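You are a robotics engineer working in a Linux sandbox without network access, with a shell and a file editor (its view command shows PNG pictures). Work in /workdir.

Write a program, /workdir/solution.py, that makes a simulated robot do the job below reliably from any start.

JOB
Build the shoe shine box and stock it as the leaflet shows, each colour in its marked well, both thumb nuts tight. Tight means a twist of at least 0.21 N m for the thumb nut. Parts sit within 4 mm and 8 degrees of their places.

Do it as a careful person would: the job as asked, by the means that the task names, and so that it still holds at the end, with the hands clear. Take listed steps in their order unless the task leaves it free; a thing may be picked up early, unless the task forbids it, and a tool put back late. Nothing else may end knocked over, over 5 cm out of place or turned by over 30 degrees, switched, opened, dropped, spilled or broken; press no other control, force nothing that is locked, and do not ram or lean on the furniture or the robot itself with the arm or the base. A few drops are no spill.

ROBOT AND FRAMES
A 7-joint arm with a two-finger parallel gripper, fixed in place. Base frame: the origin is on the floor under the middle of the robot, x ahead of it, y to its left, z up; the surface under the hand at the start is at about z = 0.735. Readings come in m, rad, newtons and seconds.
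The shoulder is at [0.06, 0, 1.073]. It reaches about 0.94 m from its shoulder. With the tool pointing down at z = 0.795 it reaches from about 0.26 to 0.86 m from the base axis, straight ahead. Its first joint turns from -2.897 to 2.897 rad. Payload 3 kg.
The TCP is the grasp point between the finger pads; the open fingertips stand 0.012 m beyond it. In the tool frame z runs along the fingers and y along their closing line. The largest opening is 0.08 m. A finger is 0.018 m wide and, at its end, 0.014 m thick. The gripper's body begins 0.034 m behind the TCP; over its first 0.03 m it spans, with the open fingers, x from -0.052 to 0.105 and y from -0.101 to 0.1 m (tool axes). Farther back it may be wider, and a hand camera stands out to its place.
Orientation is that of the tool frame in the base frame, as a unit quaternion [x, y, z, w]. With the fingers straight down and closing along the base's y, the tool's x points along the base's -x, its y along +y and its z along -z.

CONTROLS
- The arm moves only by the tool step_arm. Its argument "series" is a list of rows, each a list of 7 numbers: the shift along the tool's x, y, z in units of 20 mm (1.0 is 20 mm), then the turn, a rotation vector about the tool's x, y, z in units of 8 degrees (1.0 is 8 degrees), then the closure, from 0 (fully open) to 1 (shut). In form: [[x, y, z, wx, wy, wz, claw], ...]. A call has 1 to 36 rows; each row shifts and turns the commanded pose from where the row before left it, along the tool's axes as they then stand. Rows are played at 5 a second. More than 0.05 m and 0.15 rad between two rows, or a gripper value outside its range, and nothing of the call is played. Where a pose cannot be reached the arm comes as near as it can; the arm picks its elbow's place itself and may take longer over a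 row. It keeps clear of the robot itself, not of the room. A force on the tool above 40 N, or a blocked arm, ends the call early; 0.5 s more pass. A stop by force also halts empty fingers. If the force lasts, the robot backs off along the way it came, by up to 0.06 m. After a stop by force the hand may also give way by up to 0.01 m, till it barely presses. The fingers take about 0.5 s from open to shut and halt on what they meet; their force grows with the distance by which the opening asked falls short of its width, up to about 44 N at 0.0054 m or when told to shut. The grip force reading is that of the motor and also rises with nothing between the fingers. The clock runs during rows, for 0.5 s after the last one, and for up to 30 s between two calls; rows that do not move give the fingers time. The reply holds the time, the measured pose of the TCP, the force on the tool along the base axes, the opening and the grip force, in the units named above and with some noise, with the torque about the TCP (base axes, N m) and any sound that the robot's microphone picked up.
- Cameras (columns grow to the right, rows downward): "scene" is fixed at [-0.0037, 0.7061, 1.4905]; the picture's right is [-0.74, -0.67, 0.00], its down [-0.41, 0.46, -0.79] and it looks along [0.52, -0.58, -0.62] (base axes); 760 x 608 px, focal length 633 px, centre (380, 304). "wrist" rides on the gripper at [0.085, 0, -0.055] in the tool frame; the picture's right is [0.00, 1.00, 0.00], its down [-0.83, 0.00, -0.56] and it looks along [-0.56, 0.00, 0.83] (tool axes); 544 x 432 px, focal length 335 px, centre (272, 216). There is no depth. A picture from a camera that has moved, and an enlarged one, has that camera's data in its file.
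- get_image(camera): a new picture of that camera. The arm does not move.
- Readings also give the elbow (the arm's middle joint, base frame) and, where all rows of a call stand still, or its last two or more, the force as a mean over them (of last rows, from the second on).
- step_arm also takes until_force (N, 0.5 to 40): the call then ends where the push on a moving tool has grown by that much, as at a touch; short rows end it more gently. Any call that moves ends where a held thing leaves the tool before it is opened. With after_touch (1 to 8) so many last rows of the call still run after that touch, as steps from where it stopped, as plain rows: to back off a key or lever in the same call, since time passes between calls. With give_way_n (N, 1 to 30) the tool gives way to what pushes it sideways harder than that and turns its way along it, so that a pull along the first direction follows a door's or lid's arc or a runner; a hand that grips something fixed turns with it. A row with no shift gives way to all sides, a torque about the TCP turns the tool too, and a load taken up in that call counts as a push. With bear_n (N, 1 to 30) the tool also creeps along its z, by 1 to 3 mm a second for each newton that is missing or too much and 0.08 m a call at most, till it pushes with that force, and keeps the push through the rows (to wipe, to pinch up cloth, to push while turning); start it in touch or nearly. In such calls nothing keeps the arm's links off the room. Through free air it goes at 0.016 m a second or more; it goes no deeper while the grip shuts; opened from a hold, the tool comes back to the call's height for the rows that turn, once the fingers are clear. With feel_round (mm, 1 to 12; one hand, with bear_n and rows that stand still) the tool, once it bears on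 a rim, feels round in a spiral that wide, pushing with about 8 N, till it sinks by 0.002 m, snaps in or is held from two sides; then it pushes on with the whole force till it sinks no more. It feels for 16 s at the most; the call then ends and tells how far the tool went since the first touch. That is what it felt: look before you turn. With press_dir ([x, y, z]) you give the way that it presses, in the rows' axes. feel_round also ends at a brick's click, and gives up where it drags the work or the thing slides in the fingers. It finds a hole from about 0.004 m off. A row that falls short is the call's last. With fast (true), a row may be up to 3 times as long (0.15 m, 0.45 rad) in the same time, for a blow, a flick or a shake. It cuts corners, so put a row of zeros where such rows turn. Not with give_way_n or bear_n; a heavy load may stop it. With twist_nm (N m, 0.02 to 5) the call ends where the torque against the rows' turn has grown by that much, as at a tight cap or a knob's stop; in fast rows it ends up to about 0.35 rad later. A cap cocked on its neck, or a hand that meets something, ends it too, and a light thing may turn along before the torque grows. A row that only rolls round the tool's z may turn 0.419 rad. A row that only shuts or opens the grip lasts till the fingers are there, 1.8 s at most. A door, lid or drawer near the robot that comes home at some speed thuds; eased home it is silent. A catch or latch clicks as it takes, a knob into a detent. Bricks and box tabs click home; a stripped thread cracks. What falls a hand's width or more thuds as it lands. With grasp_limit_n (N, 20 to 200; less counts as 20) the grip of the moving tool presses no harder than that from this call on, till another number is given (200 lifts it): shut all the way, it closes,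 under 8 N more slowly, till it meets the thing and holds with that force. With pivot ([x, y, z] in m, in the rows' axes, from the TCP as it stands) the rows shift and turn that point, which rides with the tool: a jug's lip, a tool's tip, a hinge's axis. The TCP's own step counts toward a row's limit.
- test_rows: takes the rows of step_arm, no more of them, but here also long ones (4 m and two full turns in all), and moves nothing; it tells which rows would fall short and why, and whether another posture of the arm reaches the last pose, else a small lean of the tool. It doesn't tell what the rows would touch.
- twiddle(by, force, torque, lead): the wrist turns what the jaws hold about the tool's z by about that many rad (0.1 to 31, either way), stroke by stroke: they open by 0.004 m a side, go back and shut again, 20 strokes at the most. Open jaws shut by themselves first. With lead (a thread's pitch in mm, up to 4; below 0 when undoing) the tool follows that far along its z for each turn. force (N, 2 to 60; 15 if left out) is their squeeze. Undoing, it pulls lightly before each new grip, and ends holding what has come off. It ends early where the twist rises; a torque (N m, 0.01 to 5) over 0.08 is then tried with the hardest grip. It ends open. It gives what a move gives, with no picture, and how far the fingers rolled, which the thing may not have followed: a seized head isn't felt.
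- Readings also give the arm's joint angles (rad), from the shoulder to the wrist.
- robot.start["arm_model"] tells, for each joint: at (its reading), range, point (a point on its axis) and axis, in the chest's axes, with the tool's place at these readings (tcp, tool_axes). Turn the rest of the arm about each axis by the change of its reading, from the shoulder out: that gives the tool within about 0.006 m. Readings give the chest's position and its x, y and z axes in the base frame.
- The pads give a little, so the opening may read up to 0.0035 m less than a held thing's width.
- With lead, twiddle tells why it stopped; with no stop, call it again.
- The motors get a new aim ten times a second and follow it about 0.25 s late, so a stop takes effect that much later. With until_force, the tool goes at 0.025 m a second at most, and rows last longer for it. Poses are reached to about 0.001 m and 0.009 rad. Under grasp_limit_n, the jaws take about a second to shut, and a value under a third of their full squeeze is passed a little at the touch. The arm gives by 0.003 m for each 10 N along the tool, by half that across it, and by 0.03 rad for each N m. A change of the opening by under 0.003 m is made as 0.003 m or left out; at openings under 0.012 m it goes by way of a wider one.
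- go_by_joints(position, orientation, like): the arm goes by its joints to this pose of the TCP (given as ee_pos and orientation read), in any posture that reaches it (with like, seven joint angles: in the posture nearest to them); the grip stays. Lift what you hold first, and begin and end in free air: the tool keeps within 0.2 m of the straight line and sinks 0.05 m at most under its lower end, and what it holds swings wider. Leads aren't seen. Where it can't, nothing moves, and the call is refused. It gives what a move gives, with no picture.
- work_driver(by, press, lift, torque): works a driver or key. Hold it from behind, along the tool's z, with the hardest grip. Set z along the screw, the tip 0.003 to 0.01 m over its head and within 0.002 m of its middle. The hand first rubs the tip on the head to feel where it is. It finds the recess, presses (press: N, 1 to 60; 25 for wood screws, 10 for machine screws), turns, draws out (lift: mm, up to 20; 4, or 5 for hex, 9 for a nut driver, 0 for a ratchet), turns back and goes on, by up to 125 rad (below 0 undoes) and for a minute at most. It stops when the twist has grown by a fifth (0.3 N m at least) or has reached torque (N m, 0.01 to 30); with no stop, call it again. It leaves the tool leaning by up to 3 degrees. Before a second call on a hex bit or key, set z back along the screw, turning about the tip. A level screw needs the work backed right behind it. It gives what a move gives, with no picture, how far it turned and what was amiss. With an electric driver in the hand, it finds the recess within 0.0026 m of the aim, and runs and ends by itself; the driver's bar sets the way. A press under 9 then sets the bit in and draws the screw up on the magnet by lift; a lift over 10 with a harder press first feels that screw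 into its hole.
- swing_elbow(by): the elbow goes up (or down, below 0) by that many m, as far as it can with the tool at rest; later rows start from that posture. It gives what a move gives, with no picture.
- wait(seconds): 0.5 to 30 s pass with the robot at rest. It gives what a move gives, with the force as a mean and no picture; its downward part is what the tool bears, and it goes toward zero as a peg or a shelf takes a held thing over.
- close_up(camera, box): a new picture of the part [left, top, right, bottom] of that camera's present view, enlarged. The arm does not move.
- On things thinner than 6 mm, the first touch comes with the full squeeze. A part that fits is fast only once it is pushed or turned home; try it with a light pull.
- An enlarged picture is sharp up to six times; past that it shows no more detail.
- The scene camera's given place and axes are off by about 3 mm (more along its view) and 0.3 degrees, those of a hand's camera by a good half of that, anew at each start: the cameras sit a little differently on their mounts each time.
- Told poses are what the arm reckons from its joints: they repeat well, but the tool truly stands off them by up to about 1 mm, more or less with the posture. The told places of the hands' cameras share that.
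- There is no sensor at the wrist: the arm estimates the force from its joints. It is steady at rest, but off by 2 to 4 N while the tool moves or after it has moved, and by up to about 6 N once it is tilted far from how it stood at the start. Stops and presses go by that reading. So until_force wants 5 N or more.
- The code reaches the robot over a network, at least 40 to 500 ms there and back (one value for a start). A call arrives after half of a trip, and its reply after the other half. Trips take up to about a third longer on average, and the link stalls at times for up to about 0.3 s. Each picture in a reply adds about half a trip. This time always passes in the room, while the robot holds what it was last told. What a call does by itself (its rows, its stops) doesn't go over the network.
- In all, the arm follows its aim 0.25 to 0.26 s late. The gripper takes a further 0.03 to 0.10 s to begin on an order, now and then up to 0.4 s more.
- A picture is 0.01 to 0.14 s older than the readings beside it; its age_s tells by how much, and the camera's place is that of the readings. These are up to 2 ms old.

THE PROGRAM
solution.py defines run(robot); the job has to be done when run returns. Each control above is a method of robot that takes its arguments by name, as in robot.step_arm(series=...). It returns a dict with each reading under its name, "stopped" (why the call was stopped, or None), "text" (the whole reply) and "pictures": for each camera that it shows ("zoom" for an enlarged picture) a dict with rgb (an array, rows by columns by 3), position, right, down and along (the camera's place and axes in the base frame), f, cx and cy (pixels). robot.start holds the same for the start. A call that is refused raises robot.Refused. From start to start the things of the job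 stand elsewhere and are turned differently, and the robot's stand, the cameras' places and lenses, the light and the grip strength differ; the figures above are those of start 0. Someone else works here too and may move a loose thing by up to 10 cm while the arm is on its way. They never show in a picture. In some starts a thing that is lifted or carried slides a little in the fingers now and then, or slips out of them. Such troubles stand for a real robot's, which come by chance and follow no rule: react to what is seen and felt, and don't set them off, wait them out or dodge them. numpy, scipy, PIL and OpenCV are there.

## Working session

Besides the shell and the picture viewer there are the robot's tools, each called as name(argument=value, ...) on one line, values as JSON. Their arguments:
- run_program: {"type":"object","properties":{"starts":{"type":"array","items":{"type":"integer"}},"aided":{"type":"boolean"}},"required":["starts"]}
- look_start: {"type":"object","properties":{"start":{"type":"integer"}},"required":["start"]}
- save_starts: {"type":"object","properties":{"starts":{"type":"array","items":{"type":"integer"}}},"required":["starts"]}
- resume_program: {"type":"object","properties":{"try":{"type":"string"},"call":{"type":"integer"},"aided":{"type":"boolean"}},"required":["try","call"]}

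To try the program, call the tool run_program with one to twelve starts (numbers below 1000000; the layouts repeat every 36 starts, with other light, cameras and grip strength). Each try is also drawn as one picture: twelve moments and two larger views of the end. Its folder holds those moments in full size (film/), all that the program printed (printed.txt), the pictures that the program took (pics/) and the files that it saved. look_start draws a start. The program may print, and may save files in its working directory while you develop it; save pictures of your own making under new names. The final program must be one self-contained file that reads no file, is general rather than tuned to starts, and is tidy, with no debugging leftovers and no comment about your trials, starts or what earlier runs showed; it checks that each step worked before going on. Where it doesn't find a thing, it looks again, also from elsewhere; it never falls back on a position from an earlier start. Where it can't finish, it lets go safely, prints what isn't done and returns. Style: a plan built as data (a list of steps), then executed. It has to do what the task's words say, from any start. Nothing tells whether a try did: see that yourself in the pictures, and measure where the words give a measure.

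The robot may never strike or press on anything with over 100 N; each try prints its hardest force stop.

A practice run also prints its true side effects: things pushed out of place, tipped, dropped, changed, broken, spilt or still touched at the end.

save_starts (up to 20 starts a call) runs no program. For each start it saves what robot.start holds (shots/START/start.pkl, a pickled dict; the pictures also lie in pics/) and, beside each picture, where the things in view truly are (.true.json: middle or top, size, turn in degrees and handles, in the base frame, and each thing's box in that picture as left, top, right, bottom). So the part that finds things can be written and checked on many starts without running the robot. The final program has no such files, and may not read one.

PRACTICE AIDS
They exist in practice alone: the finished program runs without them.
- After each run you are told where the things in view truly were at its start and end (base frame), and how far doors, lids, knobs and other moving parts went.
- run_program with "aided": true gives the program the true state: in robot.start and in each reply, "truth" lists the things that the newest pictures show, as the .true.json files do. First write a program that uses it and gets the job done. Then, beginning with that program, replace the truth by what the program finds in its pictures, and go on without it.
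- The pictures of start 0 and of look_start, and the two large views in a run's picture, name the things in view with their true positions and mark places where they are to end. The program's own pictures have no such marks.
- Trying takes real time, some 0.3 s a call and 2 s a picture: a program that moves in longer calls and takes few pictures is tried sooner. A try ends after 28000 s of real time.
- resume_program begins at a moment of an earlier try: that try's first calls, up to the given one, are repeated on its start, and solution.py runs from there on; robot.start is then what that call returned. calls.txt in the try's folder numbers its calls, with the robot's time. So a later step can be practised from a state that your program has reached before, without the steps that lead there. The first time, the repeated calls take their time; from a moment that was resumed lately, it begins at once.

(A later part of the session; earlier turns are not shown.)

```bash
cd /workdir && cat src/d_sight.py src/e_search.py
```

```text
# ---------------------------------------------------------------------------------------------- seeing

def hand_pieces(tool, gap):
    """The hand as shapes with their poses."""
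    return [(PALM, tool), *[(FINGER, tool @ spin(side) @ pose(gap / 2 * Y)) for side in (0, np.pi)]]


def camera_pose(picture):
    axes = np.transpose([picture[name] for name in ("right", "down", "along")])
    return pose(picture["position"], Rotation.from_matrix(axes).as_matrix())


class View:
    """One picture of the hand camera, which rides on the tool at the pose lens."""

    def __init__(self, picture, tool, gap, lens):
        self.rgb, self.tool, self.gap, self.pose = picture["rgb"], tool, gap, tool @ lens
        self.f, self.centre = picture["f"], np.array([picture["cx"], picture["cy"]]) - 0.5
        self.blurs = {}

    @property
    def eye(self):
        return self.pose[:3, 3]

    def blurred(self, sigma):
        sigma = 0.7 * 1.2 ** np.round(np.log(np.clip(sigma / 0.7, 1, 4)) / np.log(1.2))
        if sigma not in self.blurs:
            self.blurs = {**dict(list(self.blurs.items())[-1:]), sigma: cv2.GaussianBlur(self.rgb.astype(np.float32), (0, 0), sigma)}
        return self.blurs[sigma]

    def project(self, points):
        lens = np.array([[self.f, 0, self.centre[0]], [0, self.f, self.centre[1]], Z]) @ inverse(self.pose)[:3]
        local = lens[:, :3].astype(points.dtype) @ points.reshape(-1, 3).T + lens[:, 3:].astype(points.dtype)
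        return np.stack(local[:2] / np.maximum(local[2], MM), -1).reshape(points.shape[:-1] + (2,))

    def frames(self, pixels, border=2):
        return ((pixels > border) & (pixels < np.array(self.rgb.shape[1::-1]) - 1 - border)).all(-1)

    def shows(self, points, blockers=()):
        """Which points lie in the picture, with neither the hand nor a blocker (shape, pose) in front."""
        seen = self.frames(self.project(points))
        for margin, pieces in ((1.5 * MM, hand_pieces(self.tool, self.gap)), (0.7 * MM, blockers)):
            for shape, T in pieces:
                seen[seen] = ~shape.hides(place(inverse(T), self.eye), carry(inverse(T), points[seen]), margin)
        return seen


def sample(image, pixels):
    """The image's values at pixels (rows, columns, 2)."""
    return cv2.remap(image, pixels.astype(np.float32), None, cv2.INTER_LINEAR, borderMode=cv2.BORDER_REPLICATE)


def sample_many(image, pixels):
    return np.concatenate([sample(image, pixels[first:first + 30000]) for first in range(0, len(pixels), 30000)])


Marks = namedtuple("Marks", "points across pixel offsets strengths")


def edge_marks(view, shape, T, blockers, reach):
    """For each visible edge point of the shape, the colour steps that the picture has within reach across the edge."""
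    points, directions, printed = shape.edges(place(inverse(T), view.eye))
    points, directions = carry(T, points), directions @ T[:3, :3].T
    seen = view.shows(points, blockers) & (np.linalg.norm(np.cross(unit(points - view.eye), directions), axis=1) > 0.25)
    points, directions, printed = points[seen], directions[seen], printed[seen]
    if len(points) == 0:
        return Marks(points, points, np.zeros(0), np.zeros((0, 31)), np.zeros((0, 31)))
    across = unit(np.cross(points - view.eye, directions))
    pixels = view.project(points)
    sideways, along = [(view.project(points + 0.1 * MM * way) - pixels) / (0.1 * MM) for way in (across, directions)]
    pixel = 1 / np.linalg.norm(sideways, axis=1)
    stride = np.maximum(reach / 16, 0.6 * pixel)[:, None]
    steps = np.arange(-18, 19)
    track = pixels[:, None] + (steps * stride)[..., None] * sideways[:, None]
    image = view.blurred(np.median(stride[:, 0] / pixel))
    colours = np.mean([sample(image, track + k * unit(along)[:, None]) for k in (-2.4, -1.2, 0, 1.2, 2.4)], 0)
    slope, ridge = colours[:, 3:-1] - colours[:, 1:-3], colours[:, 2:-2] - (colours[:, 4:] + colours[:, :-4]) / 2
    change = np.linalg.norm(np.where(printed[:, None, None], ridge, slope), axis=2)
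    before, here, after = change[:, :-2], change[:, 1:-1], change[:, 2:]
    peak = (here > before) & (here >= after) & view.frames(track[:, 3:-3], 0)
    offsets = (steps[3:-3] + peak * 0.5 * (before - after) / np.minimum(before - 2 * here + after, -1e-6)) * stride
    contrast = (here / (4 + 0.06 * colours[:, 3:-3].mean(2))) ** 2
    return Marks(points, across, pixel, offsets, peak * contrast / (1 + contrast))


def agree(marks, slopes, leeway, start, reach):
    """The step that lays the edges on their marks, held towards start by the leeway of each of its values."""
    step = np.zeros(len(leeway))
    noise = np.hypot(0.6 * marks.pixel, 0.2 * MM)
    for share in (0.5, 0.35, 0.25, 0.18, 0.12, 0.12):
        spread = np.maximum(share * reach, 1.3 * noise)
        miss = marks.offsets - (slopes @ step)[:, None]
        belief = marks.strengths * np.exp(-0.5 * (miss / spread[:, None]) ** 2)
        belief = belief ** 2 / ((belief ** 2).sum(1, keepdims=True) + 0.05)
        weighted = slopes / (spread ** 2)[:, None]
        step = np.linalg.solve(weighted.T @ (slopes * belief.sum(1)[:, None]) + np.diag(leeway ** -2.0),
                               weighted.T @ (belief * marks.offsets).sum(1) + start / leeway ** 2)
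    miss = (marks.offsets - (slopes @ step)[:, None]) / (1.6 * noise[:, None])
    return step, (marks.strengths * np.exp(-0.5 * miss ** 2)).max(1)


def slopes_of(marks, T):
    """How far each edge point moves across its edge as the frame T is nudged."""
    return np.hstack([marks.across @ T[:3, :3], np.cross(marks.points - T[:3, 3], marks.across) @ T[:3, :3]])


def step_between(A, B):
    D = inverse(A) @ B
    return np.concatenate([D[:3, 3], turn_vector(D[:3, :3])])


def joined(marks):
    return Marks(*(np.concatenate(part) for part in zip(*marks)))


class Fit(namedtuple("Fit", "pose quality count")):
    """A pose, the share of its edge points that the pictures show, and their number."""

    @property
    def weight(self):
        return self.quality * self.count / (self.count + 60)


def fit(shape, T, views, leeway, blockers=(), reaches=(5, 3, 1.5, 1.5), centre=None):
    """The pose near T at which the shape's edges lie on those in the views, and the share of them that do.

    The leeway is in millimetres and degrees, along and about the axes of the centre, a frame that is fixed to the shape.
    """
    leeway, centre = np.array(leeway) * np.repeat([MM, DEG], 3) + 1e-7, pose(shape.middle) if centre is None else centre
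    first = T = T @ centre
    for reach in reaches:
        marks = joined(edge_marks(view, shape, T @ inverse(centre), blockers, reach * MM) for view in views)
        step, matches = agree(marks, slopes_of(marks, T), leeway, step_between(T, first), reach * MM)
        T = nudged(T, step)
    return Fit(T @ inverse(centre), matches.sum() / (len(matches) + 3), len(matches))


def best_fit(shape, starts, views, leeway, blockers=(), centre=None):
    """The best of the fits from many starting poses."""
    rough = sorted((fit(shape, T, views, leeway, (), (5, 3), centre) for T in starts), key=lambda f: -f.weight)
    kept = leaders(carry(np.array([f.pose for f in rough]), shape.corners), -np.arange(len(rough), dtype=float), MM, 5)
    return max((fit(shape, rough[i].pose, views, leeway, blockers, (3, 2, 1.5, 1), centre) for i in kept), key=lambda f: f.weight)


def calibrate(T, views, blockers):
    """Fits the base together with the camera's place on its mount; corrects the views and returns both."""
    leeway = np.array([20, 20, 0.5, 0.02, 0.02, 10, 3, 3, 3, 0.3, 0.3, 0.3]) * np.tile(np.repeat([MM, DEG], 3), 2)
    first, mount = T, pose()
    for reach in np.array([8, 5, 3, 2, 1.5, 1.5]) * MM:
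        marks = [edge_marks(view, BASE, T, blockers, reach) for view in views]
        slopes = np.concatenate([np.hstack([slopes_of(m, T), -slopes_of(m, view.pose)]) for m, view in zip(marks, views)])
        start = np.concatenate([step_between(T, first), step_between(mount, pose())])
        step, matches = agree(joined(marks), slopes, leeway, start, reach)
        T, mount = nudged(T, step[:6]), nudged(mount, step[6:])
        for view in views:
            view.pose = nudged(view.pose, step[6:])
    return Fit(T, matches.mean(), len(matches)), mount


# ---------------------------------------------------------------------------------------------- searching

# Each paint is a few tones, as mean and spread of (brightness, warmth, redness) against the bare table's.
PAINTS = {
    "wood": [((-0.03, -0.03, 0), (0.13, 0.035, 0.012)), ((-0.15, 0.03, 0), (0.16, 0.04, 0.014)),
             ((-0.35, 0.1, 0.05), (0.14, 0.04, 0.015)), ((-0.65, 0.11, 0.05), (0.17, 0.05, 0.02)),
             ((-0.5, 0.22, 0.11), (0.2, 0.07, 0.022)), ((-0.7, 0.1, 0.12), (0.2, 0.08, 0.022))],
    "black": [((-1.6, -0.25, 0.05), (0.45, 0.13, 0.035)), ((-0.8, -0.17, 0.02), (0.3, 0.09, 0.03))],
    "brown": [((-1.2, 0.25, 0.2), (0.4, 0.19, 0.047)), ((-0.4, 0, 0.13), (0.25, 0.11, 0.035))],
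    "cream": [((0.1, -0.15, 0), (0.13, 0.04, 0.013)), ((-0.3, -0.08, 0), (0.22, 0.04, 0.016))],
    "white": [((0.22, -0.34, 0.03), (0.13, 0.04, 0.013)), ((-0.1, -0.29, 0.04), (0.2, 0.06, 0.015))],
    "blue": [((-0.7, -1.1, -0.03), (0.3, 0.28, 0.06))],
    "yellow": [((-0.4, 0.7, -0.22), (0.3, 0.2, 0.08))],
    "red": [((-0.8, 0.43, 0.66), (0.25, 0.13, 0.16))],
    "green": [((-0.65, -0.43, -0.57), (0.25, 0.15, 0.17))],
}


def paint_maps(view):
    """The picture's tones, and for each paint how likely (0 to 255) each pixel is to show it."""
    red, green, blue = np.moveaxis(np.log(cv2.GaussianBlur(view.rgb.astype(np.float32), (0, 0), 0.8) + 8), 2, 0)
    tones = np.stack([green, red - blue, red - 1.6 * green + 0.6 * blue], -1)
    some = tones[::3, ::3].reshape(-1, 3)
    wood = some[(np.abs(some[:, 1] - 0.45) < 0.25) & (np.abs(some[:, 2] + 0.05) < 0.08)]
    wood = wood if len(wood) > 100 else some
    tones -= np.median(wood[wood[:, 0] >= np.percentile(wood[:, 0], 60)], 0)
    odds = {paint: sum((1 + (((tones - np.float32(mean)) / np.float32(spread)) ** 2).sum(-1) / 8) ** -5 / np.float32(np.prod(spread))
                       for mean, spread in known) for paint, known in PAINTS.items()}
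    odds["wood"] *= 2
    total = sum(odds.values()) + 0.3
    odds["steel"] = odds["white"] + odds["black"]
    return (tones / (0.25, 0.12, 0.08)).astype(np.float16), {paint: (255 * value / total).astype(np.uint8) for paint, value in odds.items()}


class Survey:
    """Several views of one stretch of table, searched for things that rest no higher than the top."""

    def __init__(self, views, top=0.037):
        self.views, self.top = views, top
        self.tones, self.paints = zip(*map(paint_maps, views))
        self.clear = [self._clear(view) for view in views]
        self.random = np.random.default_rng(0)
        spots = np.array([view.eye + view.pose[:3, 2] * (TABLE - view.eye[2]) / view.pose[2, 2] for view in views])
        self.xs, self.ys = (np.arange(low - 0.35, high + 0.35, 4 * MM) for low, high in zip(spots.min(0), spots.max(0)[:2]))

    @staticmethod
    def _clear(view):
        """1 for the pixels that no finger hides."""
        clear = np.ones(view.rgb.shape[:2], np.float32)
        for finger, T in hand_pieces(view.tool, view.gap)[1:]:
            pixels = view.project(carry(T, finger.skin + 2 * MM * finger.normals))
            cv2.fillConvexPoly(clear, cv2.convexHull(pixels.astype(np.int32)), 0)
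        return cv2.copyMakeBorder(clear[1:-1, 1:-1], 1, 1, 1, 1, cv2.BORDER_CONSTANT, value=0)

    def _plane(self, height):
        return np.stack(np.broadcast_arrays(self.xs, self.ys[:, None], TABLE + height), -1).astype(np.float32)

    def _slants(self, height):
        """The edges that the views show on a level plane, as strength times (cos, sin) of twice their angle."""
        total, count = 0, 1.0
        for view, clear in zip(self.views, self.clear):
            pixels = view.project(self._plane(height))
            image = np.log(sample(cv2.GaussianBlur(view.rgb, (0, 0), 1.2), pixels).astype(np.float32) + 30)
            dx, dy = (cv2.Sobel(image, cv2.CV_32F, *way) for way in ((1, 0), (0, 1)))
            slant = np.stack([(dy * dy - dx * dx).sum(2), -2 * (dx * dy).sum(2)], -1)
            seen = cv2.erode(sample(clear, pixels), np.ones((3, 3)))[..., None]
            total, count = total + seen * slant / (np.linalg.norm(slant, axis=2, keepdims=True) + 0.5), count + seen
        return cv2.GaussianBlur(total / count, (0, 0), 0.6)

    def by_outline(self, shape, heights=(0,), avoid=(), count=5):
        """The level poses, at one of the heights and clear of the poses to avoid, at which the level edges match best."""
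        points, directions, _ = shape.edges(Z)
        lying = np.abs(directions[:, 2]) < 0.01
        points, directions, half = points[lying], directions[lying], int(np.linalg.norm(shape.high[:2]) / (4 * MM)) + 2
        tiers = np.round(points[:, 2] / (4 * MM)) * 4 * MM
        found, taken = [], sum(np.linalg.norm(self._plane(0) - T[:3, 3], axis=2) < 0.22 for T in avoid)
        for height in heights:
            fields = {tier: cv2.split(self._slants(height + tier)) for tier in np.unique(tiers) if (tiers == tier).sum() > 40}
            for yaw in around(120):
                cells = np.round(carry(spin(yaw), points)[:, :2] / (4 * MM)).astype(int) + half
                angles, score = 2 * (heading(directions) + yaw), np.float32(-1e3 * taken)
                for tier, field_pair in fields.items():
                    for slants, wanted in zip(field_pair, (np.cos(angles), np.sin(angles))):
                        kernel = np.zeros((2 * half + 1,) * 2, np.float32)
                        kernel[cells[tiers == tier, 1], cells[tiers == tier, 0]] = wanted[tiers == tier]
                        score = score + cv2.filter2D(slants, -1, kernel, borderType=cv2.BORDER_CONSTANT)
                for _ in range(2):
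                    _, best, _, (column, row) = cv2.minMaxLoc(score)
                    found.append((best, flat(self.xs[column], self.ys[row], yaw, TABLE + height)))
                    cv2.circle(score, (column, row), 15, -1e3, -1)
        scores, poses = (np.array(part) for part in zip(*found))
        return poses[leaders(carry(poses, np.array([shape.low, shape.high])), scores, 0.03, count)]

    def _likeness(self, shape, poses, images, width):
        """How clearly the paint ends at the shape's outline, looking this far to either side, for each pose."""
        scores, count = 0, 0.7
        points, first, second = np.moveaxis(self.random.permutation(shape.rims)[:250 if width > 3 * MM else None], 1, 0).astype(np.float32)
        inward, poses = min(width, 0.15 * np.median(shape.high - shape.low)), poses.astype(np.float32)
        for view, image, clear in zip(self.views, images, self.clear):
            eyes = place(inverse(poses), view.eye).astype(np.float32)
            a, b = (eyes @ normals.T - (normals * points).sum(1) for normals in (first, second))
            which, rim = np.nonzero((a * b < 0) | (np.arange(len(points)) == 0))
            outward = unit(first[rim] * np.abs(b[which, rim, None]) + second[rim] * np.abs(a[which, rim, None]))
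            at, outward = (np.einsum("nij,nj->ni", poses[which, :3, :3], v) for v in (points[rim], outward))
            pixels = view.project((at + poses[which, :3, 3])[:, None] + np.float32([[-inward], [width]]) * outward[:, None])
            values = sample_many(image, pixels)
            step, seen = values[:, 0] - values[:, 1], sample_many(clear, pixels[:, :1])[:, 0]
            contrast = np.einsum("ni,ni->n", step[:, :3], step[:, :3])
            merit = 0.45 * step[:, 3] + 0.15 * values[:, 0, 3] + 0.4 * contrast / (1 + contrast)
            total, shown, merit = (np.bincount(which, v, len(poses)) for v in (None, seen, seen * merit))
            weight = np.clip(2 * shown / total - 0.5, 0, 1)
            scores, count = scores + weight * merit / (shown + 1e-9), count + weight
        return scores / count

    def spots(self, shape, paint, count):
        """The points in space at which the views agree on a patch of the paint."""
        width = np.median(shape.high - shape.low) / (4 * MM)
        heights = np.arange(0.012, max(shape.high[2], self.top) + 0.008, 0.009)
        layers = []
        for height in heights:
            total, seen = 0, 1.0
            for view, paints, clear in zip(self.views, self.paints, self.clear):
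                pixels = view.project(self._plane(height))
                image, shown = sample(paints[paint], pixels).astype(np.float32), sample(clear, pixels)
                patch = cv2.blur(image, (3, 3)) - cv2.blur(image, (int(1.5 * width) * 2 + 1,) * 2)
                total, seen = total + shown * np.sqrt(np.maximum(patch, 0)), seen + shown
            layers.append(total / seen * (1 - height))
        best, layer = np.max(layers, 0), np.argmax(layers, 0)
        spots = []
        for _ in range(count):
            column, row = cv2.minMaxLoc(best)[3]
            spots.append((self.xs[column], self.ys[row], TABLE + heights[layer[row, column]]))
            cv2.circle(best, (column, row), int(max(width, 7)), 0, -1)
        return np.array(spots)

    def _scatter(self, shape, spots, attitudes, tries):
        """Poses in these attitudes at which the shape takes in one of the spots."""
        poses = pose(np.repeat(spots, tries, 0), np.resize(attitudes, (tries * len(spots), 3, 3)))
        return poses @ pose(-shape.middle + self.random.uniform(-0.35, 0.35, (len(poses), 3)) * (shape.high - shape.low))

    def _ground(self, shape, poses):
        """Brings the poses between the table and the top, and returns how high they were."""
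        lowest = (poses[:, 2, :3] @ shape.corners.T).min(1) + poses[:, 2, 3] - TABLE - shape.low[2]
        poses[:, 2, 3] += np.clip(lowest, -MM, self.top) - lowest
        return lowest

    def _vary(self, shape, poses, spread, count):
        """For each pose, itself and some random ones near it."""
        steps = self.random.normal(size=(len(poses), count, 6)) * spread
        steps[:, 0] = 0
        return (nudged((poses @ pose(shape.middle))[:, None], steps) @ pose(-shape.middle)).reshape(-1, 4, 4)

    def _images(self, paint):
        return [np.dstack([tones, (0.65 * paints[paint] + 0.35 * (255 - paints["wood"])) / 255]).astype(np.float32)
                for tones, paints in zip(self.tones, self.paints)]

    def by_paint(self, look, paint, spots, count, hints=()):
        """The poses near the spots or the hints (poses) at which the look's outline suits the paint best, and how well."""
        shape, size, images = look.shape, look.shape.high - look.shape.low, self._images(paint)
        poses = np.array([*self._scatter(shape, spots, look.attitudes, 40 + 4 * len(look.attitudes)), *hints])
        ends = shape.middle + np.outer((-0.5, 0.5), size[2] * Z if len(shape.profile) else size * X)
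        spread = np.concatenate([0.35 + np.minimum(size, 0.2) / 0.1, 1.4 * np.array(look.sway) / size.max()])
        for stride in np.geomspace(max(0.01, 0.13 * np.median(size)), MM, 8 + int(size.max() / 0.05)):
            scores = -2 * np.clip(self._ground(shape, poses) - 0.01, 0, 0.02)
            scores += self._likeness(shape, poses, images, MM + 0.45 * stride)
            kept = leaders(carry(poses, ends), scores, 0.015 + 0.03 * (stride < 2 * MM), count + int(min(stride, 0.01) / MM))
            best = poses[kept], scores[kept]
            poses = self._vary(shape, poses[kept], stride * spread, 24)
        return best

    def _cover(self, shape, poses, images, count):
        """The sum of the images over the shape's silhouette, in units of its largest face as seen from 0.4 m."""
        points, poses, total = self.random.permutation(shape.skin)[:count].astype(np.float32), poses.astype(np.float32), 0
        for view, image in zip(self.views, images):
            rays, faces = place(inverse(poses), view.eye) - shape.middle, 1 / (shape.high - shape.low)
            area = np.abs(unit(rays)) @ faces / faces.max() * 0.4 ** 2 / (rays ** 2).sum(1)
            total = total + area * sample_many(image, view.project(carry(poses, points))).mean(1)
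        return total / len(self.views)

    def by_cover(self, shape, paint, spots, count, known):
        """The poses, in any attitude, at which a panel covers most of the paint that the known things (shape, pose) leave."""
        images = [(paints[paint] / np.float32(255) - 0.45) * clear for paints, clear in zip(self.paints, self.clear)]
        for view, image in zip(self.views, images):
            for other, T in [(other, T) for other, T in known if other.high[0] == shape.high[0]]:
                outline = cv2.convexHull(view.project(carry(T, other.skin + MM * other.normals)).astype(np.int32))
                np.minimum(image, cv2.fillConvexPoly(np.ones_like(image), outline, 0), out=image)
        size = shape.high - shape.low
        spread = np.concatenate([np.ones(3), 1.4 / np.sqrt((size ** 2).sum() - size ** 2)])
        poses, brood = self._scatter(shape, spots, Rotation.random(2400, self.random).as_matrix(), 2400 // len(spots)), 1
        for stride, survivors in zip(np.geomspace(0.016, 0.8 * MM, 24), np.geomspace(200, count, 24).round().astype(int)):
            blurred = [cv2.GaussianBlur(image, (0, 0), min(stride * view.f / 0.8, 8)) for view, image in zip(self.views, images)]
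            self._ground(shape, poses)
            scores = self._cover(shape, poses, blurred, 120 if stride > 3 * MM else 400)
            kept = scores.reshape(-1, brood).argmax(1) + np.arange(0, len(scores), brood)
            best, brood = poses[kept[np.argsort(-scores[kept])[:survivors]]], 16
            poses = self._vary(shape, best, stride * spread, brood)
        return best, self._likeness(shape, best, self._images(paint), 1.5 * MM)

    def share(self, shape, T, paint):
        """How much of what the views show of the shape has the paint."""
        total, count = 0, 1e-6
        points, normals = carry(T, shape.skin), shape.normals @ T[:3, :3].T
        for view, paints, clear in zip(self.views, self.paints, self.clear):
            pixels = view.project(points)[None]
            weight = np.maximum((normals * unit(view.eye - points)).sum(1) - 0.3, 0) * sample(clear, pixels)[0]
            total, count = total + weight @ sample(paints[paint], pixels)[0] / 255, count + weight.sum()
        return total / count


def leaders(marks, scores, apart, count):
    """The indices of the best scores whose marks (points) lie apart."""
    scores, kept = scores.copy(), []
    while len(kept) < count and scores.max() > -np.inf:
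        kept.append(scores.argmax())
        scores[np.linalg.norm(marks - marks[kept[-1]], axis=2).max(1) < apart] = -np.inf
    return kept
```

```bash
cd /workdir && cat src/f_things.py; cat dev/harness.py
```

```text
# ---------------------------------------------------------------------------------------------- the things

# A look is one way in which a thing may stand or lie: the piece of it that shows, the attitudes to start from,
# how freely these vary about its three axes, and the paint that shows if it isn't the thing's own.
Look = namedtuple("Look", "shape attitudes sway paint", defaults=[None])


def tipped(degrees, count):
    return np.concatenate([turn(np.outer(around(count), Z)) @ turn(angle * DEG * X) for angle in degrees])


def disc_looks(top, shape, underside):
    return [Look(top, tipped([0], 1), (0, 0, 0)), Look(top, tipped([18], 8), (0.5, 0.5, 0)), Look(top, tipped([50, 90], 12), (1, 1, 0)),
            Look(shape, tipped([180], 1), (0, 0, 0), underside), Look(shape, tipped([95, 130, 160], 12), (1, 1, 0), underside)]


def stick_looks(top, shape):
    return [Look(top, tipped([0], 1), (0, 0, 0)), Look(shape, tipped([65, 80, 90], 24), (1, 1, 0)),
            Look(shape, tipped([20, 45, 115, 145, 180], 12), (1, 1, 0))]


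def panel_looks(shape):
    return [Look(shape, tipped([0], 48), (0, 0, 1))]


Grips = namedtuple("Grips", "width span holds costs")


def grips(width, spots, tilts, depths, flips=(0,), cost=0, span=None):
    """Tool poses in a part's frame, and their costs, from spots (x, z) of one width and the depths of these in the fingers.

    The span is the widest place that the fingers pass on their way there.
    """
    spot, tilt, depth, flip = grid(range(len(spots)), tilts, depths, flips)
    x, z = np.array(spots)[spot].T
    poses = flat(x * MM, 0, flip * np.pi, z * MM) @ pose(R=tool_axes(0 * tilt, tilt * DEG)) @ pose(np.outer(-depth * MM, Z))
    costs = np.minimum((tilt / 30) ** 2, 1.5 + np.abs(tilt) / 30) + (x / 45) ** 2 + (depth - min(depths)) / 2.5 + spot / 20
    return Grips(width * MM, (span or width) * MM, poses, cost + costs)


def edge_grips(xs):
    """Grips across the width of a long panel that lies on either face; the farther the fingertips sink past its middle, the better."""
    x, tilt, sink, face, flip = grid(xs, np.array([0, 15, -15, 25, -25, 33, -33, 40, -40]) * DEG, (7, 2.6, 0), (1, -1), (0, 1))
    frames = flat(x * MM, 0, 0 * x, 26 * MM) @ spin(face * np.pi / 2, X) @ spin(flip * np.pi)
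    heights = (12 * np.cos(tilt) + 9 * np.abs(np.sin(tilt)) - sink) * MM
    return Grips(52 * MM, 52 * MM, frames @ pose(np.outer(heights, Z), tool_axes(0 * tilt, tilt)), 4.5 - sink / 3.5 + (x / 70) ** 2)


@dataclass(eq=False)
class Kind:
    """A kind of part. A fit of it counts from the quality sure on.

    Its seat takes it from entry above its place on; it may be let go as much as a drop too high.
    The spare grips serve only to lay it better. If it is round, it comes to lie on its side when let go at one of the lying tilts.
    """
    name: str
    shape: Shape
    looks: list
    sure: float
    grips: list
    entry: float
    drops: tuple = (0,)
    spins: int = 1
    spare_grips: tuple = ()
    lying: tuple = (90,)

    @property
    def panel(self):
        return self.shape in (SIDE, DIVIDER, END)

    @property
    def plate(self):
        """The painted part of a panel."""
        return SIDE_PLATE if self.shape is SIDE else self.shape

    @property
    def round(self):
        return len(self.shape.profile) > 0

    @property
    def twins(self):
        """The turns that leave it as it was."""
        spins = spin(around(self.spins))
        return np.concatenate([spins, spins @ pose(self.shape.high * Z) @ spin(np.pi, Y)]) if self.shape in (SIDE, DIVIDER) else spins

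    def upright(self, T):
        """Of the poses that are the same as T, one that stands on its foot as far as any does."""
        same = T @ self.twins
        return same[np.round(same[:, 2, 2], 3).argmax()]

    def lookalikes(self, T):
        """The pose, and the turned one that has nearly the same outline."""
        middle = pose(self.shape.middle)
        turned = {SIDE: spin(np.pi), REST: spin(np.pi), **dict.fromkeys((TIN, NUT), middle @ spin(np.pi, X) @ inverse(middle))}
        return [T, T @ turned[self.shape]] if self.shape in turned else [T]

    def neighbours(self, T):
        """The poses that a fit at T may have been taken for."""
        ways, middle = level(around(6)), pose(self.shape.middle)
        poses = list(shifted(T, np.concatenate([9 * ways, np.outer((-14, -7, 0, 7, 14), Z)]) * MM))
        if self.panel:
            foot = pose(np.append(place(T, self.shape.middle)[:2], carry(T, self.shape.corners)[:, 2].min()))
            poses += list(foot @ spin(np.array([3, -3, 6, -6, 9, -9]) * DEG, unit(np.cross(Z, T[:3, 1]))) @ inverse(foot) @ T)
            shifts = np.concatenate([np.outer(np.arange(-32, 33, 8), X), np.outer((-7, 7), Y)])
        else:
            poses += list(T @ middle @ pose(R=turn(15 * DEG * ways)) @ inverse(middle))
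            shifts = np.outer((-5, 0, 5), Z)
        return poses + [V for U in self.lookalikes(T) for V in U @ pose(shifts * MM)]

    def leeway(self, millimetres, degrees):
        return [millimetres] * 3 + [degrees, degrees, 0 if self.round else degrees]


ALL_TILTS = np.array([0, *np.outer([10, 20, 30, 40, 50, 60, 75, 90, 105, 120, 135, 155, 180], (1, -1)).ravel()])
SOME_TILTS = ALL_TILTS[:7]
OVERTURNING_TILTS = np.array([*np.outer([127, 135, 145, 160], (1, -1)).ravel(), 180])

TINS = Kind("tin", TIN, disc_looks(LID, TIN, "steel"), 0.55, [grips(44, [(0, 14), (0, 10.5)], ALL_TILTS, (5, 8, 10))],
            7.7 * MM, (0, 3 * MM), 24, [grips(44, [(0, 6)], OVERTURNING_TILTS, (6, 9))], (90, 105))
BOTTLES = Kind("bottle", BOTTLE, stick_looks(BOTTLE, BOTTLE), 0.42,
               [grips(21, [(0, 83)], ALL_TILTS, (3, 7)), grips(30, [(0, 50), (0, 35), (0, 18)], ALL_TILTS[7:], (2, 7), cost=0.5)],
               16 * MM, (0,), 24)
DAUBERS = Kind("dauber", DAUBER, stick_looks(BRUSH, DAUBER), 0.36,
               [grips(24, [(0, 65)], ALL_TILTS, (3, 6, 8)), grips(14, [(0, 40), (0, 25), (0, 12)], ALL_TILTS[9:], (3, 7), cost=2, span=24)],
               16 * MM, (0,), 24)
NUTS = Kind("thumb nut", NUT, disc_looks(NUT, NUT, None), 0.52, [grips(29, [(0, 10.5)], ALL_TILTS, (5, 7, 9))],
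            8 * MM, (0,), 24, [grips(29, [(0, 7), (0, 5)], OVERTURNING_TILTS, (7, 9))], (90, 105))
SIDES = Kind("side panel", SIDE, panel_looks(SIDE), 0.5,
             [grips(8, [(x, z) for z in (36, 43) for x in (24, -24, 34, -34, 46, -46)], SOME_TILTS, (3, 6), (0, 1))],
             54 * MM, (0, 4 * MM), 1,
             (edge_grips((0, 35, -35, 70, -70, 100, -100)),
              grips(8, [(x, 36) for x in (75, -75, 118, -118)], ALL_TILTS[:11], (4,), (0, 1), cost=-1)))
DIVIDERS = Kind("divider", DIVIDER, panel_looks(DIVIDER), 0.5,
                [grips(8, [(x, z) for z in (40, 46) for x in (0, 21, -21)], SOME_TILTS, (3, 7))],
                52 * MM, (0, 4 * MM, 8 * MM, 12 * MM), 2,
                (edge_grips((0, 25, -25, 50, -50)), grips(8, [(50, 36), (-50, 36)], ALL_TILTS[:11], (4,), cost=1)))
ENDS = Kind("end panel", END, panel_looks(END), 0.5,
            [grips(8, [(x, z) for z in (110, 117) for x in (0, 18, -18, 24, -24)], SOME_TILTS, (3, 6))], 54 * MM, (0, 4 * MM), 2)
RESTS = Kind("foot rest", REST, [Look(SOLE, tipped([0], 72), (0.5, 0.3, 1)), Look(SOLE, tipped([-60, -30, 30, 60], 36), (3, 1, 1))], 0.48,
             [grips(54, [(x, 6) for x in (0, 20, -20, 45, -45)], SOME_TILTS, (6, 8), (0, 1))], 28 * MM)


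@dataclass(eq=False)
class Thing:
    """One part. Once lost it has no pose and is sought near where it was; once in its seat it has the step that put it there."""
    kind: Kind
    paint: str
    pose: np.ndarray = None
    near: np.ndarray = None
    step: object = None
    guesses: list = field(default_factory=list)
    misses: list = field(default_factory=list)
    rests: tuple = ()

    @property
    def solid(self):
        return self.kind.shape, self.pose

    @property
    def centre(self):
        return place(self.pose, self.kind.shape.middle)

    def __str__(self):
        return f"{self.paint} {self.kind.name}"


Find = namedtuple("Find", "merit kind paint pose")


def overlap(shape, T, others):
    """The share of the shape's core that lies inside any of the others (shape, pose)."""
    points = carry(T, shape.skin[::3] - 3.5 * MM * shape.normals[::3])
    return max([np.mean(other.distance(carry(inverse(U), points)) < 0) for other, U in others], default=0)


def in_rack(shape, rack):
    """The poses in which the rack holds a part of this shape."""
    spots = [(x * MM, y * MM, -10 * MM) for panel, x, y, _ in SLOTS if panel is shape] + [(0, 0, 0)] * (shape is REST)
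    return (rack @ pose(np.reshape(spots, (-1, 1, 3))) @ spin(around(2))).reshape(-1, 4, 4)


def on_end_in_rack(shape, rack):
    """The poses in which a pair of the rack's jaws holds a long panel on one of its ends."""
    spots = [(x + side * out, y, -10) for _, x, y, out in SLOTS for side in (1, -1) if shape in (SIDE, DIVIDER)]
    stands = rack @ pose(np.reshape(spots, (-1, 1, 1, 3)) * MM + shape.high[0] * Z) @ spin(around(2))[:, None]
    return (stands @ spin(np.array([90, -90]) * DEG, Y) @ pose(-shape.middle * Z)).reshape(-1, 4, 4)


def candidates(survey, thing, known, hints):
    """Rough poses for the thing in the survey, each with its likeness and its look. Till it is lost, two looks will do."""
    kind, spots = thing.kind, {}
    for look in kind.looks[:2 if thing.near is None else None]:
        paint = look.paint or thing.paint
        if paint not in spots:
            spots[paint] = survey.spots(kind.shape, paint, 40)
            for shape, T in known:
                points = carry(inverse(T), spots[paint])
                if shape is LEAFLET:
                    spots[paint] = spots[paint][~np.all([shape.hides(place(inverse(T), v.eye), points, 3 * MM) for v in survey.views], 0)]
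                elif shape is not BASE:
                    spots[paint] = spots[paint][shape.distance(points) > MM]
        if len(spots[paint]):
            yield from zip(*survey.by_paint(look, paint, spots[paint][:14], 3 + (kind is SIDES), hints), itertools.repeat(look))
            if kind.panel:
                yield from zip(*survey.by_cover(kind.plate, paint, spots[paint][:8], 3, known), itertools.repeat(look))


def finds(survey, thing, known, hints):
    """What may be this thing in the survey, apart from the known things (shape, pose).

    Places where it was missed, and those far from where it was lost, count less.
    """
    kind = thing.kind
    for T, likeness, look in candidates(survey, thing, known, hints):
        if likeness > 0.2 and overlap(kind.shape, T, known) < 0.55:
            leeway = kind.leeway(4, 1 if abs(T[2, 2]) > 0.9999 else 6)
            best = max((fit(kind.shape, U, survey.views, leeway, reaches=(4, 3, 2)) for U in kind.lookalikes(T)), key=lambda f: f.quality)
            centre = place(best.pose, kind.shape.middle)
            doubt = 0.2 * min(sum(np.linalg.norm(miss - centre) < 0.03 for miss in thing.misses), 2)
            doubt += 0 if thing.near is None else np.clip(np.linalg.norm((centre - thing.near)[:2]) - 0.15, 0, 0.3)
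            share = survey.share(look.shape, best.pose, look.paint or thing.paint)
            yield Find(likeness + best.quality + 0.5 * share - doubt, kind, thing.paint, best.pose)


def identify(survey, wanted, known, hints):
    """Gives poses to those of the wanted things that the survey shows, the most evident first. Hints gives likely poses for a kind."""
    taken, sorts = [], {(thing.kind, thing.paint): thing for thing in wanted}.values()
    found = [find for thing in sorts for find in finds(survey, thing, known, hints(thing.kind))]
    for merit, kind, paint, T in sorted(found, key=lambda f: -f.merit):
        thing = next((t for t in wanted if t.pose is None and (t.kind, t.paint) == (kind, paint)), None)
        if thing and merit > 0.9 and overlap(kind.shape, T, known) < 0.55 and overlap(kind.shape, T, taken) < 0.05:
            thing.pose = T
            taken.append((kind.shape, T))

import pickle, io, time, traceback, builtins
np.set_printoptions(precision=2, suppress=True, linewidth=170)
_log = None
def log(*a, **k):
    global _log
    if _log is None: _log = open('log.txt', 'w', buffering=1)
    builtins.print(*a, **k, file=_log)
def print(*a):
    log('!! #%d' % Proxy.me.n, *[str(x)[:260] for x in a])
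def say(*a):
    log(*a); builtins.print(*a)
class Proxy:
    def __init__(s, robot, n): s.r, s.n, s.Refused, s.start, s.known, s.inhand, s.scene, s.step = robot, n, robot.Refused, robot.start, [], None, None, 0; Proxy.me = s
    def watch(s, r):
        sc = s.scene
        if 'ee_pos' in r: s.T = pose(r['ee_pos'], Rotation.from_quat(r['orientation']).as_matrix())
        truth = [dict(dict(tilt=0, yaw=0), **t) for t in r.get('truth') or []]
        if not truth or not hasattr(s, 'T'): return
        for name in {t['name'] for t in truth}:
            new = [t for t in truth if t['name'] == name]; old = [t for t in s.known if t['name'] == name]
            while len(old) < (2 if name in ('thumb nut', 'red side panel', 'green end panel') else 1):
                old.append(dict(name=name, centre=None)); s.known.append(old[-1])
            C = np.array([[0.06 if o['centre'] is None else np.linalg.norm(np.subtract(t['centre'], o['centre'])) for o in old] for t in new])
            for i, j in zip(*linear_sum_assignment(np.sqrt(C))):
                t, o = new[i], old[j]
                mine = sc and sc.held and sc.held.kind.name.split()[-1] in name and np.linalg.norm(place(s.T @ sc.in_hand, sc.held.kind.shape.middle) - t['centre']) < 0.04
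                if mine:
                    c = place(inverse(s.T), t['centre']) / MM
                    if s.inhand is None or np.linalg.norm(c - s.inhand) > 1.8:
                        log('   T #%d held %s in tool %s, believed %s tilt %s' % (s.n, name, c.round(1), (place(sc.in_hand, sc.held.kind.shape.middle) / MM).round(1), t['tilt'])); s.inhand = c
                elif o['centre'] is not None and (C[i, j] > 0.004 or abs(t['tilt'] - o['tilt']) > 6):
                    log('   T #%d %s moved %s -> %s tilt %s -> %s yaw %s -> %s (tcp %s)' % (s.n, name, o['centre'], t['centre'], o['tilt'], t['tilt'], o['yaw'], t['yaw'], s.T[:3, 3].round(2)))
                elif o['centre'] is not None: continue
                o.update(t)
        if not (sc and sc.held): s.inhand = None
    def __getattr__(s, name):
        def f(**k):
            s.n += 1
            if s.n > CAP: log('!! CAP'); raise SystemExit
            r = getattr(s.r, name)(**k)
            s.last = r
            extra = [l[:110] for l in r['text'].split('\n') if l.split(':')[0] not in ('time_s','ee_pos','orientation','ft_force','mean force','moment','finger_gap','grip_force','joint angles','elbow','chest position','chest axes', "joints allow a turn about the tool's z of", 'strokes')]
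            if extra and 'ft_force' in r: log('   #%d %s: %s' % (s.n, name, ' / '.join(extra)), r['ft_force'], r['moment'])
            s.watch(r)
            return r
        return f
for _i, _s in enumerate(PLAN): globals()['STEP%d' % _i] = _s
del _s
def _globals(): return {id(v): k for k, v in globals().items() if isinstance(v, (type, Shape, Kind, Step)) and (not isinstance(v, type) or v.__module__ == __name__)}
def save(obj, name):
    G = _globals()
    class P(pickle.Pickler):
        def persistent_id(s, o): return 'robot' if isinstance(o, Proxy) else G.get(id(o))
    with open(name, 'wb') as f: P(f).dump(obj)
def restore(name, robot):
    class U(pickle.Unpickler):
        def persistent_load(s, k): return robot if k == 'robot' else globals()[k]
    return U(open(name, 'rb')).load()
def show(D): return '[%s | %s]' % (' '.join('%.1f' % v for v in D[:3, 3] / MM), ' '.join('%.2f' % v for v in turn_vector(D[:3, :3]) / DEG))
def wrap(cls, name, after, first=None):
    old = getattr(cls, name)
    def new(self, *a, **k):
        before = (self.fixtures.get(BASE), self.in_hand) if cls is Scene else None
        if first: first(self, *a, **k)
        r = old(self, *a, **k)
        if after: after(self, before, r, *a, **k)
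        return r
    setattr(cls, name, new)
def N(): return Proxy.me.n
def overlay(scene, view, items, tag):
    im = view.rgb.copy()
    for shape, T, bl in items:
        p = carry(T, shape.edges(place(inverse(T), view.eye))[0]); p = p[view.shows(p, bl)]
        for u in view.project(p): cv2.circle(im, (int(u[0] * 16), int(u[1] * 16)), 10, (0, 255, 0), -1, cv2.LINE_AA, 4)
    cv2.imwrite('v%04d_%s.jpg' % (view.n, tag), im[..., ::-1], [cv2.IMWRITE_JPEG_QUALITY, 85])
def _pic(s, b, v, *a):
    v.n = N()
    meta = View.__new__(View); meta.__dict__.update(v.__dict__); meta.rgb = None; meta.blurs = {}
    save((meta, s.fixtures, s.things, s.held, s.in_hand, Proxy.me.last.get('truth')), 'p%04d.pkl' % v.n)
wrap(Scene, 'picture', _pic)
def _refit(s, b, f, thing, views, *a, **k):
    log('   #%d refit %s q%.2f n%d %s tilt %.0f' % (N(), thing, f.quality, f.count, show(inverse(thing.pose) @ f.pose), angle_between(f.pose[:3, 2], Z) / DEG))
    for v in views[-2:]: overlay(s, v, [(thing.kind.shape, f.pose, s.blockers(thing))], 'r')
wrap(Scene, 'refit', _refit)
wrap(Scene, 'refit_base', lambda s, b, f, views: log('   #%d base %s q%.2f %s' % (N(), f, fit(BASE, s.base, views, [0] * 6, s.blockers(BASE), (1.2,)).quality, show(inverse(b[0]) @ s.base))))
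def _load(s, b, f, views, *a, **k):
    log('   #%d load q%.2f n%d %s' % (N(), f.quality, f.count, show(inverse(b[1]) @ s.in_hand)))
    overlay(s, views[0], [(s.held.kind.shape, f.pose, []), (BASE, s.base, s.blockers(BASE))], 'l')
wrap(Scene, 'refit_load', _load)
def listing(s): return '; '.join('%s %s' % (t, None if t.pose is None else '%s t%.0f' % ((place(inverse(s.base), t.centre) / MM).round().astype(int), angle_between(t.pose[:3, 2], Z) / DEG)) for t in s.things if not t.step)
wrap(Scene, 'explore', lambda s, *a: log('explored: cpu %.0f' % time.process_time(), 'fixtures', len(s.fixtures), 'mount', show(inverse(s.told_lens) @ s.lens), list(s.marks.values()), '\n   ', listing(s)))
_identify = identify
def identify(survey, wanted, *a):
    _identify(survey, wanted, *a)
    log('   #%d identify' % N(), ['%s %s' % (t, None if t.pose is None else '%s t%.0f' % (t.centre, angle_between(t.pose[:3, 2], Z) / DEG)) for t in wanted] if len(wanted) < 4 else '')
def _locate(s, b, f, thing, views):
    log('   #%d locate %s q%.2f n%d %s tilt %.0f' % (N(), thing, f.quality, f.count, show(inverse(thing.pose) @ f.pose), angle_between(f.pose[:3, 2], Z) / DEG))
    for v in views[-2:]: overlay(s, v, [(thing.kind.shape, f.pose, s.blockers(thing))], 'r')
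wrap(Scene, 'locate', _locate)
wrap(Scene, 'lose', None, lambda s, t, near: log('!! #%d lost %s near %s' % (N(), t, near)))
wrap(Worker, 'settle', lambda s, b, r, goal, *a: log('   #%d settled %s' % (N(), show(inverse(goal) @ s.arm.tool))))
wrap(Worker, 'stir', lambda s, b, r, *a: log('   #%d stirred %s force %s' % (N(), show(inverse(s.scene.base) @ s.scene.load), s.arm.force)))
wrap(Worker, 'take', lambda s, *a: log('   #%d gap %.1f' % (N(), s.arm.gap / MM)),
     lambda s, t, move, *a: log('!  #%d take %s cost %.1f gap %.0f hold %s tool z %s' % (N(), t, move.cost, move.gap / MM, show(move.hold @ spin(np.pi, Y)), move.tool[:3, 2])))
wrap(Worker, 'release', None, lambda s: log('   #%d release at %s force %s' % (N(), show(inverse(s.scene.base) @ s.scene.load), s.arm.force)))
wrap(Worker, 'set_aside', None, lambda s, t, *a: log('!! #%d set aside %s' % (N(), t)))
wrap(Worker, 'push', None, lambda s, t, p: log('!! #%d push %s gap %.0f n %d move %s' % (N(), t, p.gap / MM, len(p.track), show(inverse(s.scene.base) @ p.end @ inverse(t.pose) @ s.scene.base))))
wrap(Worker, 'lift', lambda s, *a: log('   #%d lifted gap %.1f' % (N(), s.arm.gap / MM)), lambda s, *a: log('   #%d shut gap %.1f force %s' % (N(), s.arm.gap / MM, s.arm.force)))
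wrap(Worker, 'make_room', None, lambda s, t, *a: (save(s, 's%04d.pkl' % N()), log('!! #%d make room %s' % (N(), t))))
wrap(Worker, 'set_down', None, lambda s, *a: log('!! #%d set down %s' % (N(), s.scene.held)))
wrap(Worker, 'advance', None, lambda s, t, *a: (save(s, 'a%04d.pkl' % N()), log('   #%d advance %s at %s cpu %.0f' % (N(), t, show(inverse(s.scene.base) @ t.pose), time.process_time()))))
wrap(Worker, 'withstands', lambda s, b, r: log('   #%d withstands %s gap %.1f' % (N(), r, s.arm.gap / MM)))
wrap(Worker, 'straddle', lambda s, b, r, nut, *a: log('   #%d nut at %s' % (N(), show(inverse(s.scene.base) @ nut.pose))))
_travel = Scene.travel
def travel(s, q):
    P = Proxy.me
    if s.held and P.step in DROP:
        DROP.remove(P.step); arm = s.arm
        rng = np.random.default_rng(int(abs(arm.q[0]) * 1e5))
        stops = [arm.q, *route(arm.chain, arm.q, q, s.spheres(), s.solids(), s.floor)]
        way = arm.chain.forward(np.concatenate([np.linspace(a, b, 6)[1:] for a, b in zip(stops, stops[1:])]))[0]
        way = [T for a, b in zip([arm.aim, *way], way) for T in steps_between(a, b, 0.035)]
        k = rng.integers(0, len(way)); way = (way + [way[-1]] * 4)[:k + 5]
        arm.follow(way[:max(0, k - 6)]); rows = []
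        for i in range(max(0, k - 6), len(way)):
            step = inverse(arm.aim) @ way[i]; arm.aim = way[i]
            rows.append([*(step[:3, 3] / 0.02).tolist(), *(turn_vector(step[:3, :3]) / (8 * DEG)).tolist(), 1.0 if i < k else max(0, 1 - (s.grips.width + 0.008) / OPEN)])
        arm.call('step_arm', series=rows); arm.grip(0, rows=3)
        log('!! #%d FORCED DROP of %s at %s' % (N(), s.held, (place(inverse(s.base), way[k][:3, 3]) / MM).round()))
    _travel(s, q)
Scene.travel = travel
def _attempt(s, step):
    if PLAN.index(step) >= LAST: raise SystemExit
    save(s, 's%04d.pkl' % N())
    if Proxy.me.start.get('truth') is not None and PLAN.index(step): s.arm.robot.get_image(camera='scene')
    Proxy.me.step = PLAN.index(step)
    log('STEP %d %s %s call %d cpu %.0f' % (PLAN.index(step), s.scene.marks.get(step, ''), step.name, N(), time.process_time()))
wrap(Worker, 'attempt', None, _attempt)
def run(robot):
    robot = Proxy(robot, 0)
    if RESUME:
        global FIRST, LAST, SKIP
        options = []
        for spec in RESUME.split():
            run_, start_, n_, *rest = spec.split(':'); path = '/workdir/runs/%s_start%s/s%04d.pkl' % (run_, start_, int(n_))
            w = restore(path, robot); options.append((np.abs(w.arm.q - robot.start['joint angles']).max(), int(n_), rest, w))
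        off, robot.n, rest, worker = min(options, key=lambda o: o[0]); log('resumed', off)
        if rest: FIRST, LAST = map(int, rest[:2])
    else:
        worker = Worker(Scene(Arm(robot), [Thing(k, p) for k, ps in STOCK.items() for p in ps]))
    robot.scene = worker.scene
    plan = [s for i, s in enumerate(PLAN) if i == 0 or (i >= FIRST and i not in SKIP)]
    try: worker.carry_out(plan)
    except SystemExit: pass
    except Exception: log(traceback.format_exc()); builtins.print('CRASH')
    save(worker, 's%04d.pkl' % N())
    say('left', [PLAN.index(s) for s in worker.undone(plan) if PLAN.index(s) < LAST], 'calls', N(), 'cpu %.0f' % time.process_time())
```

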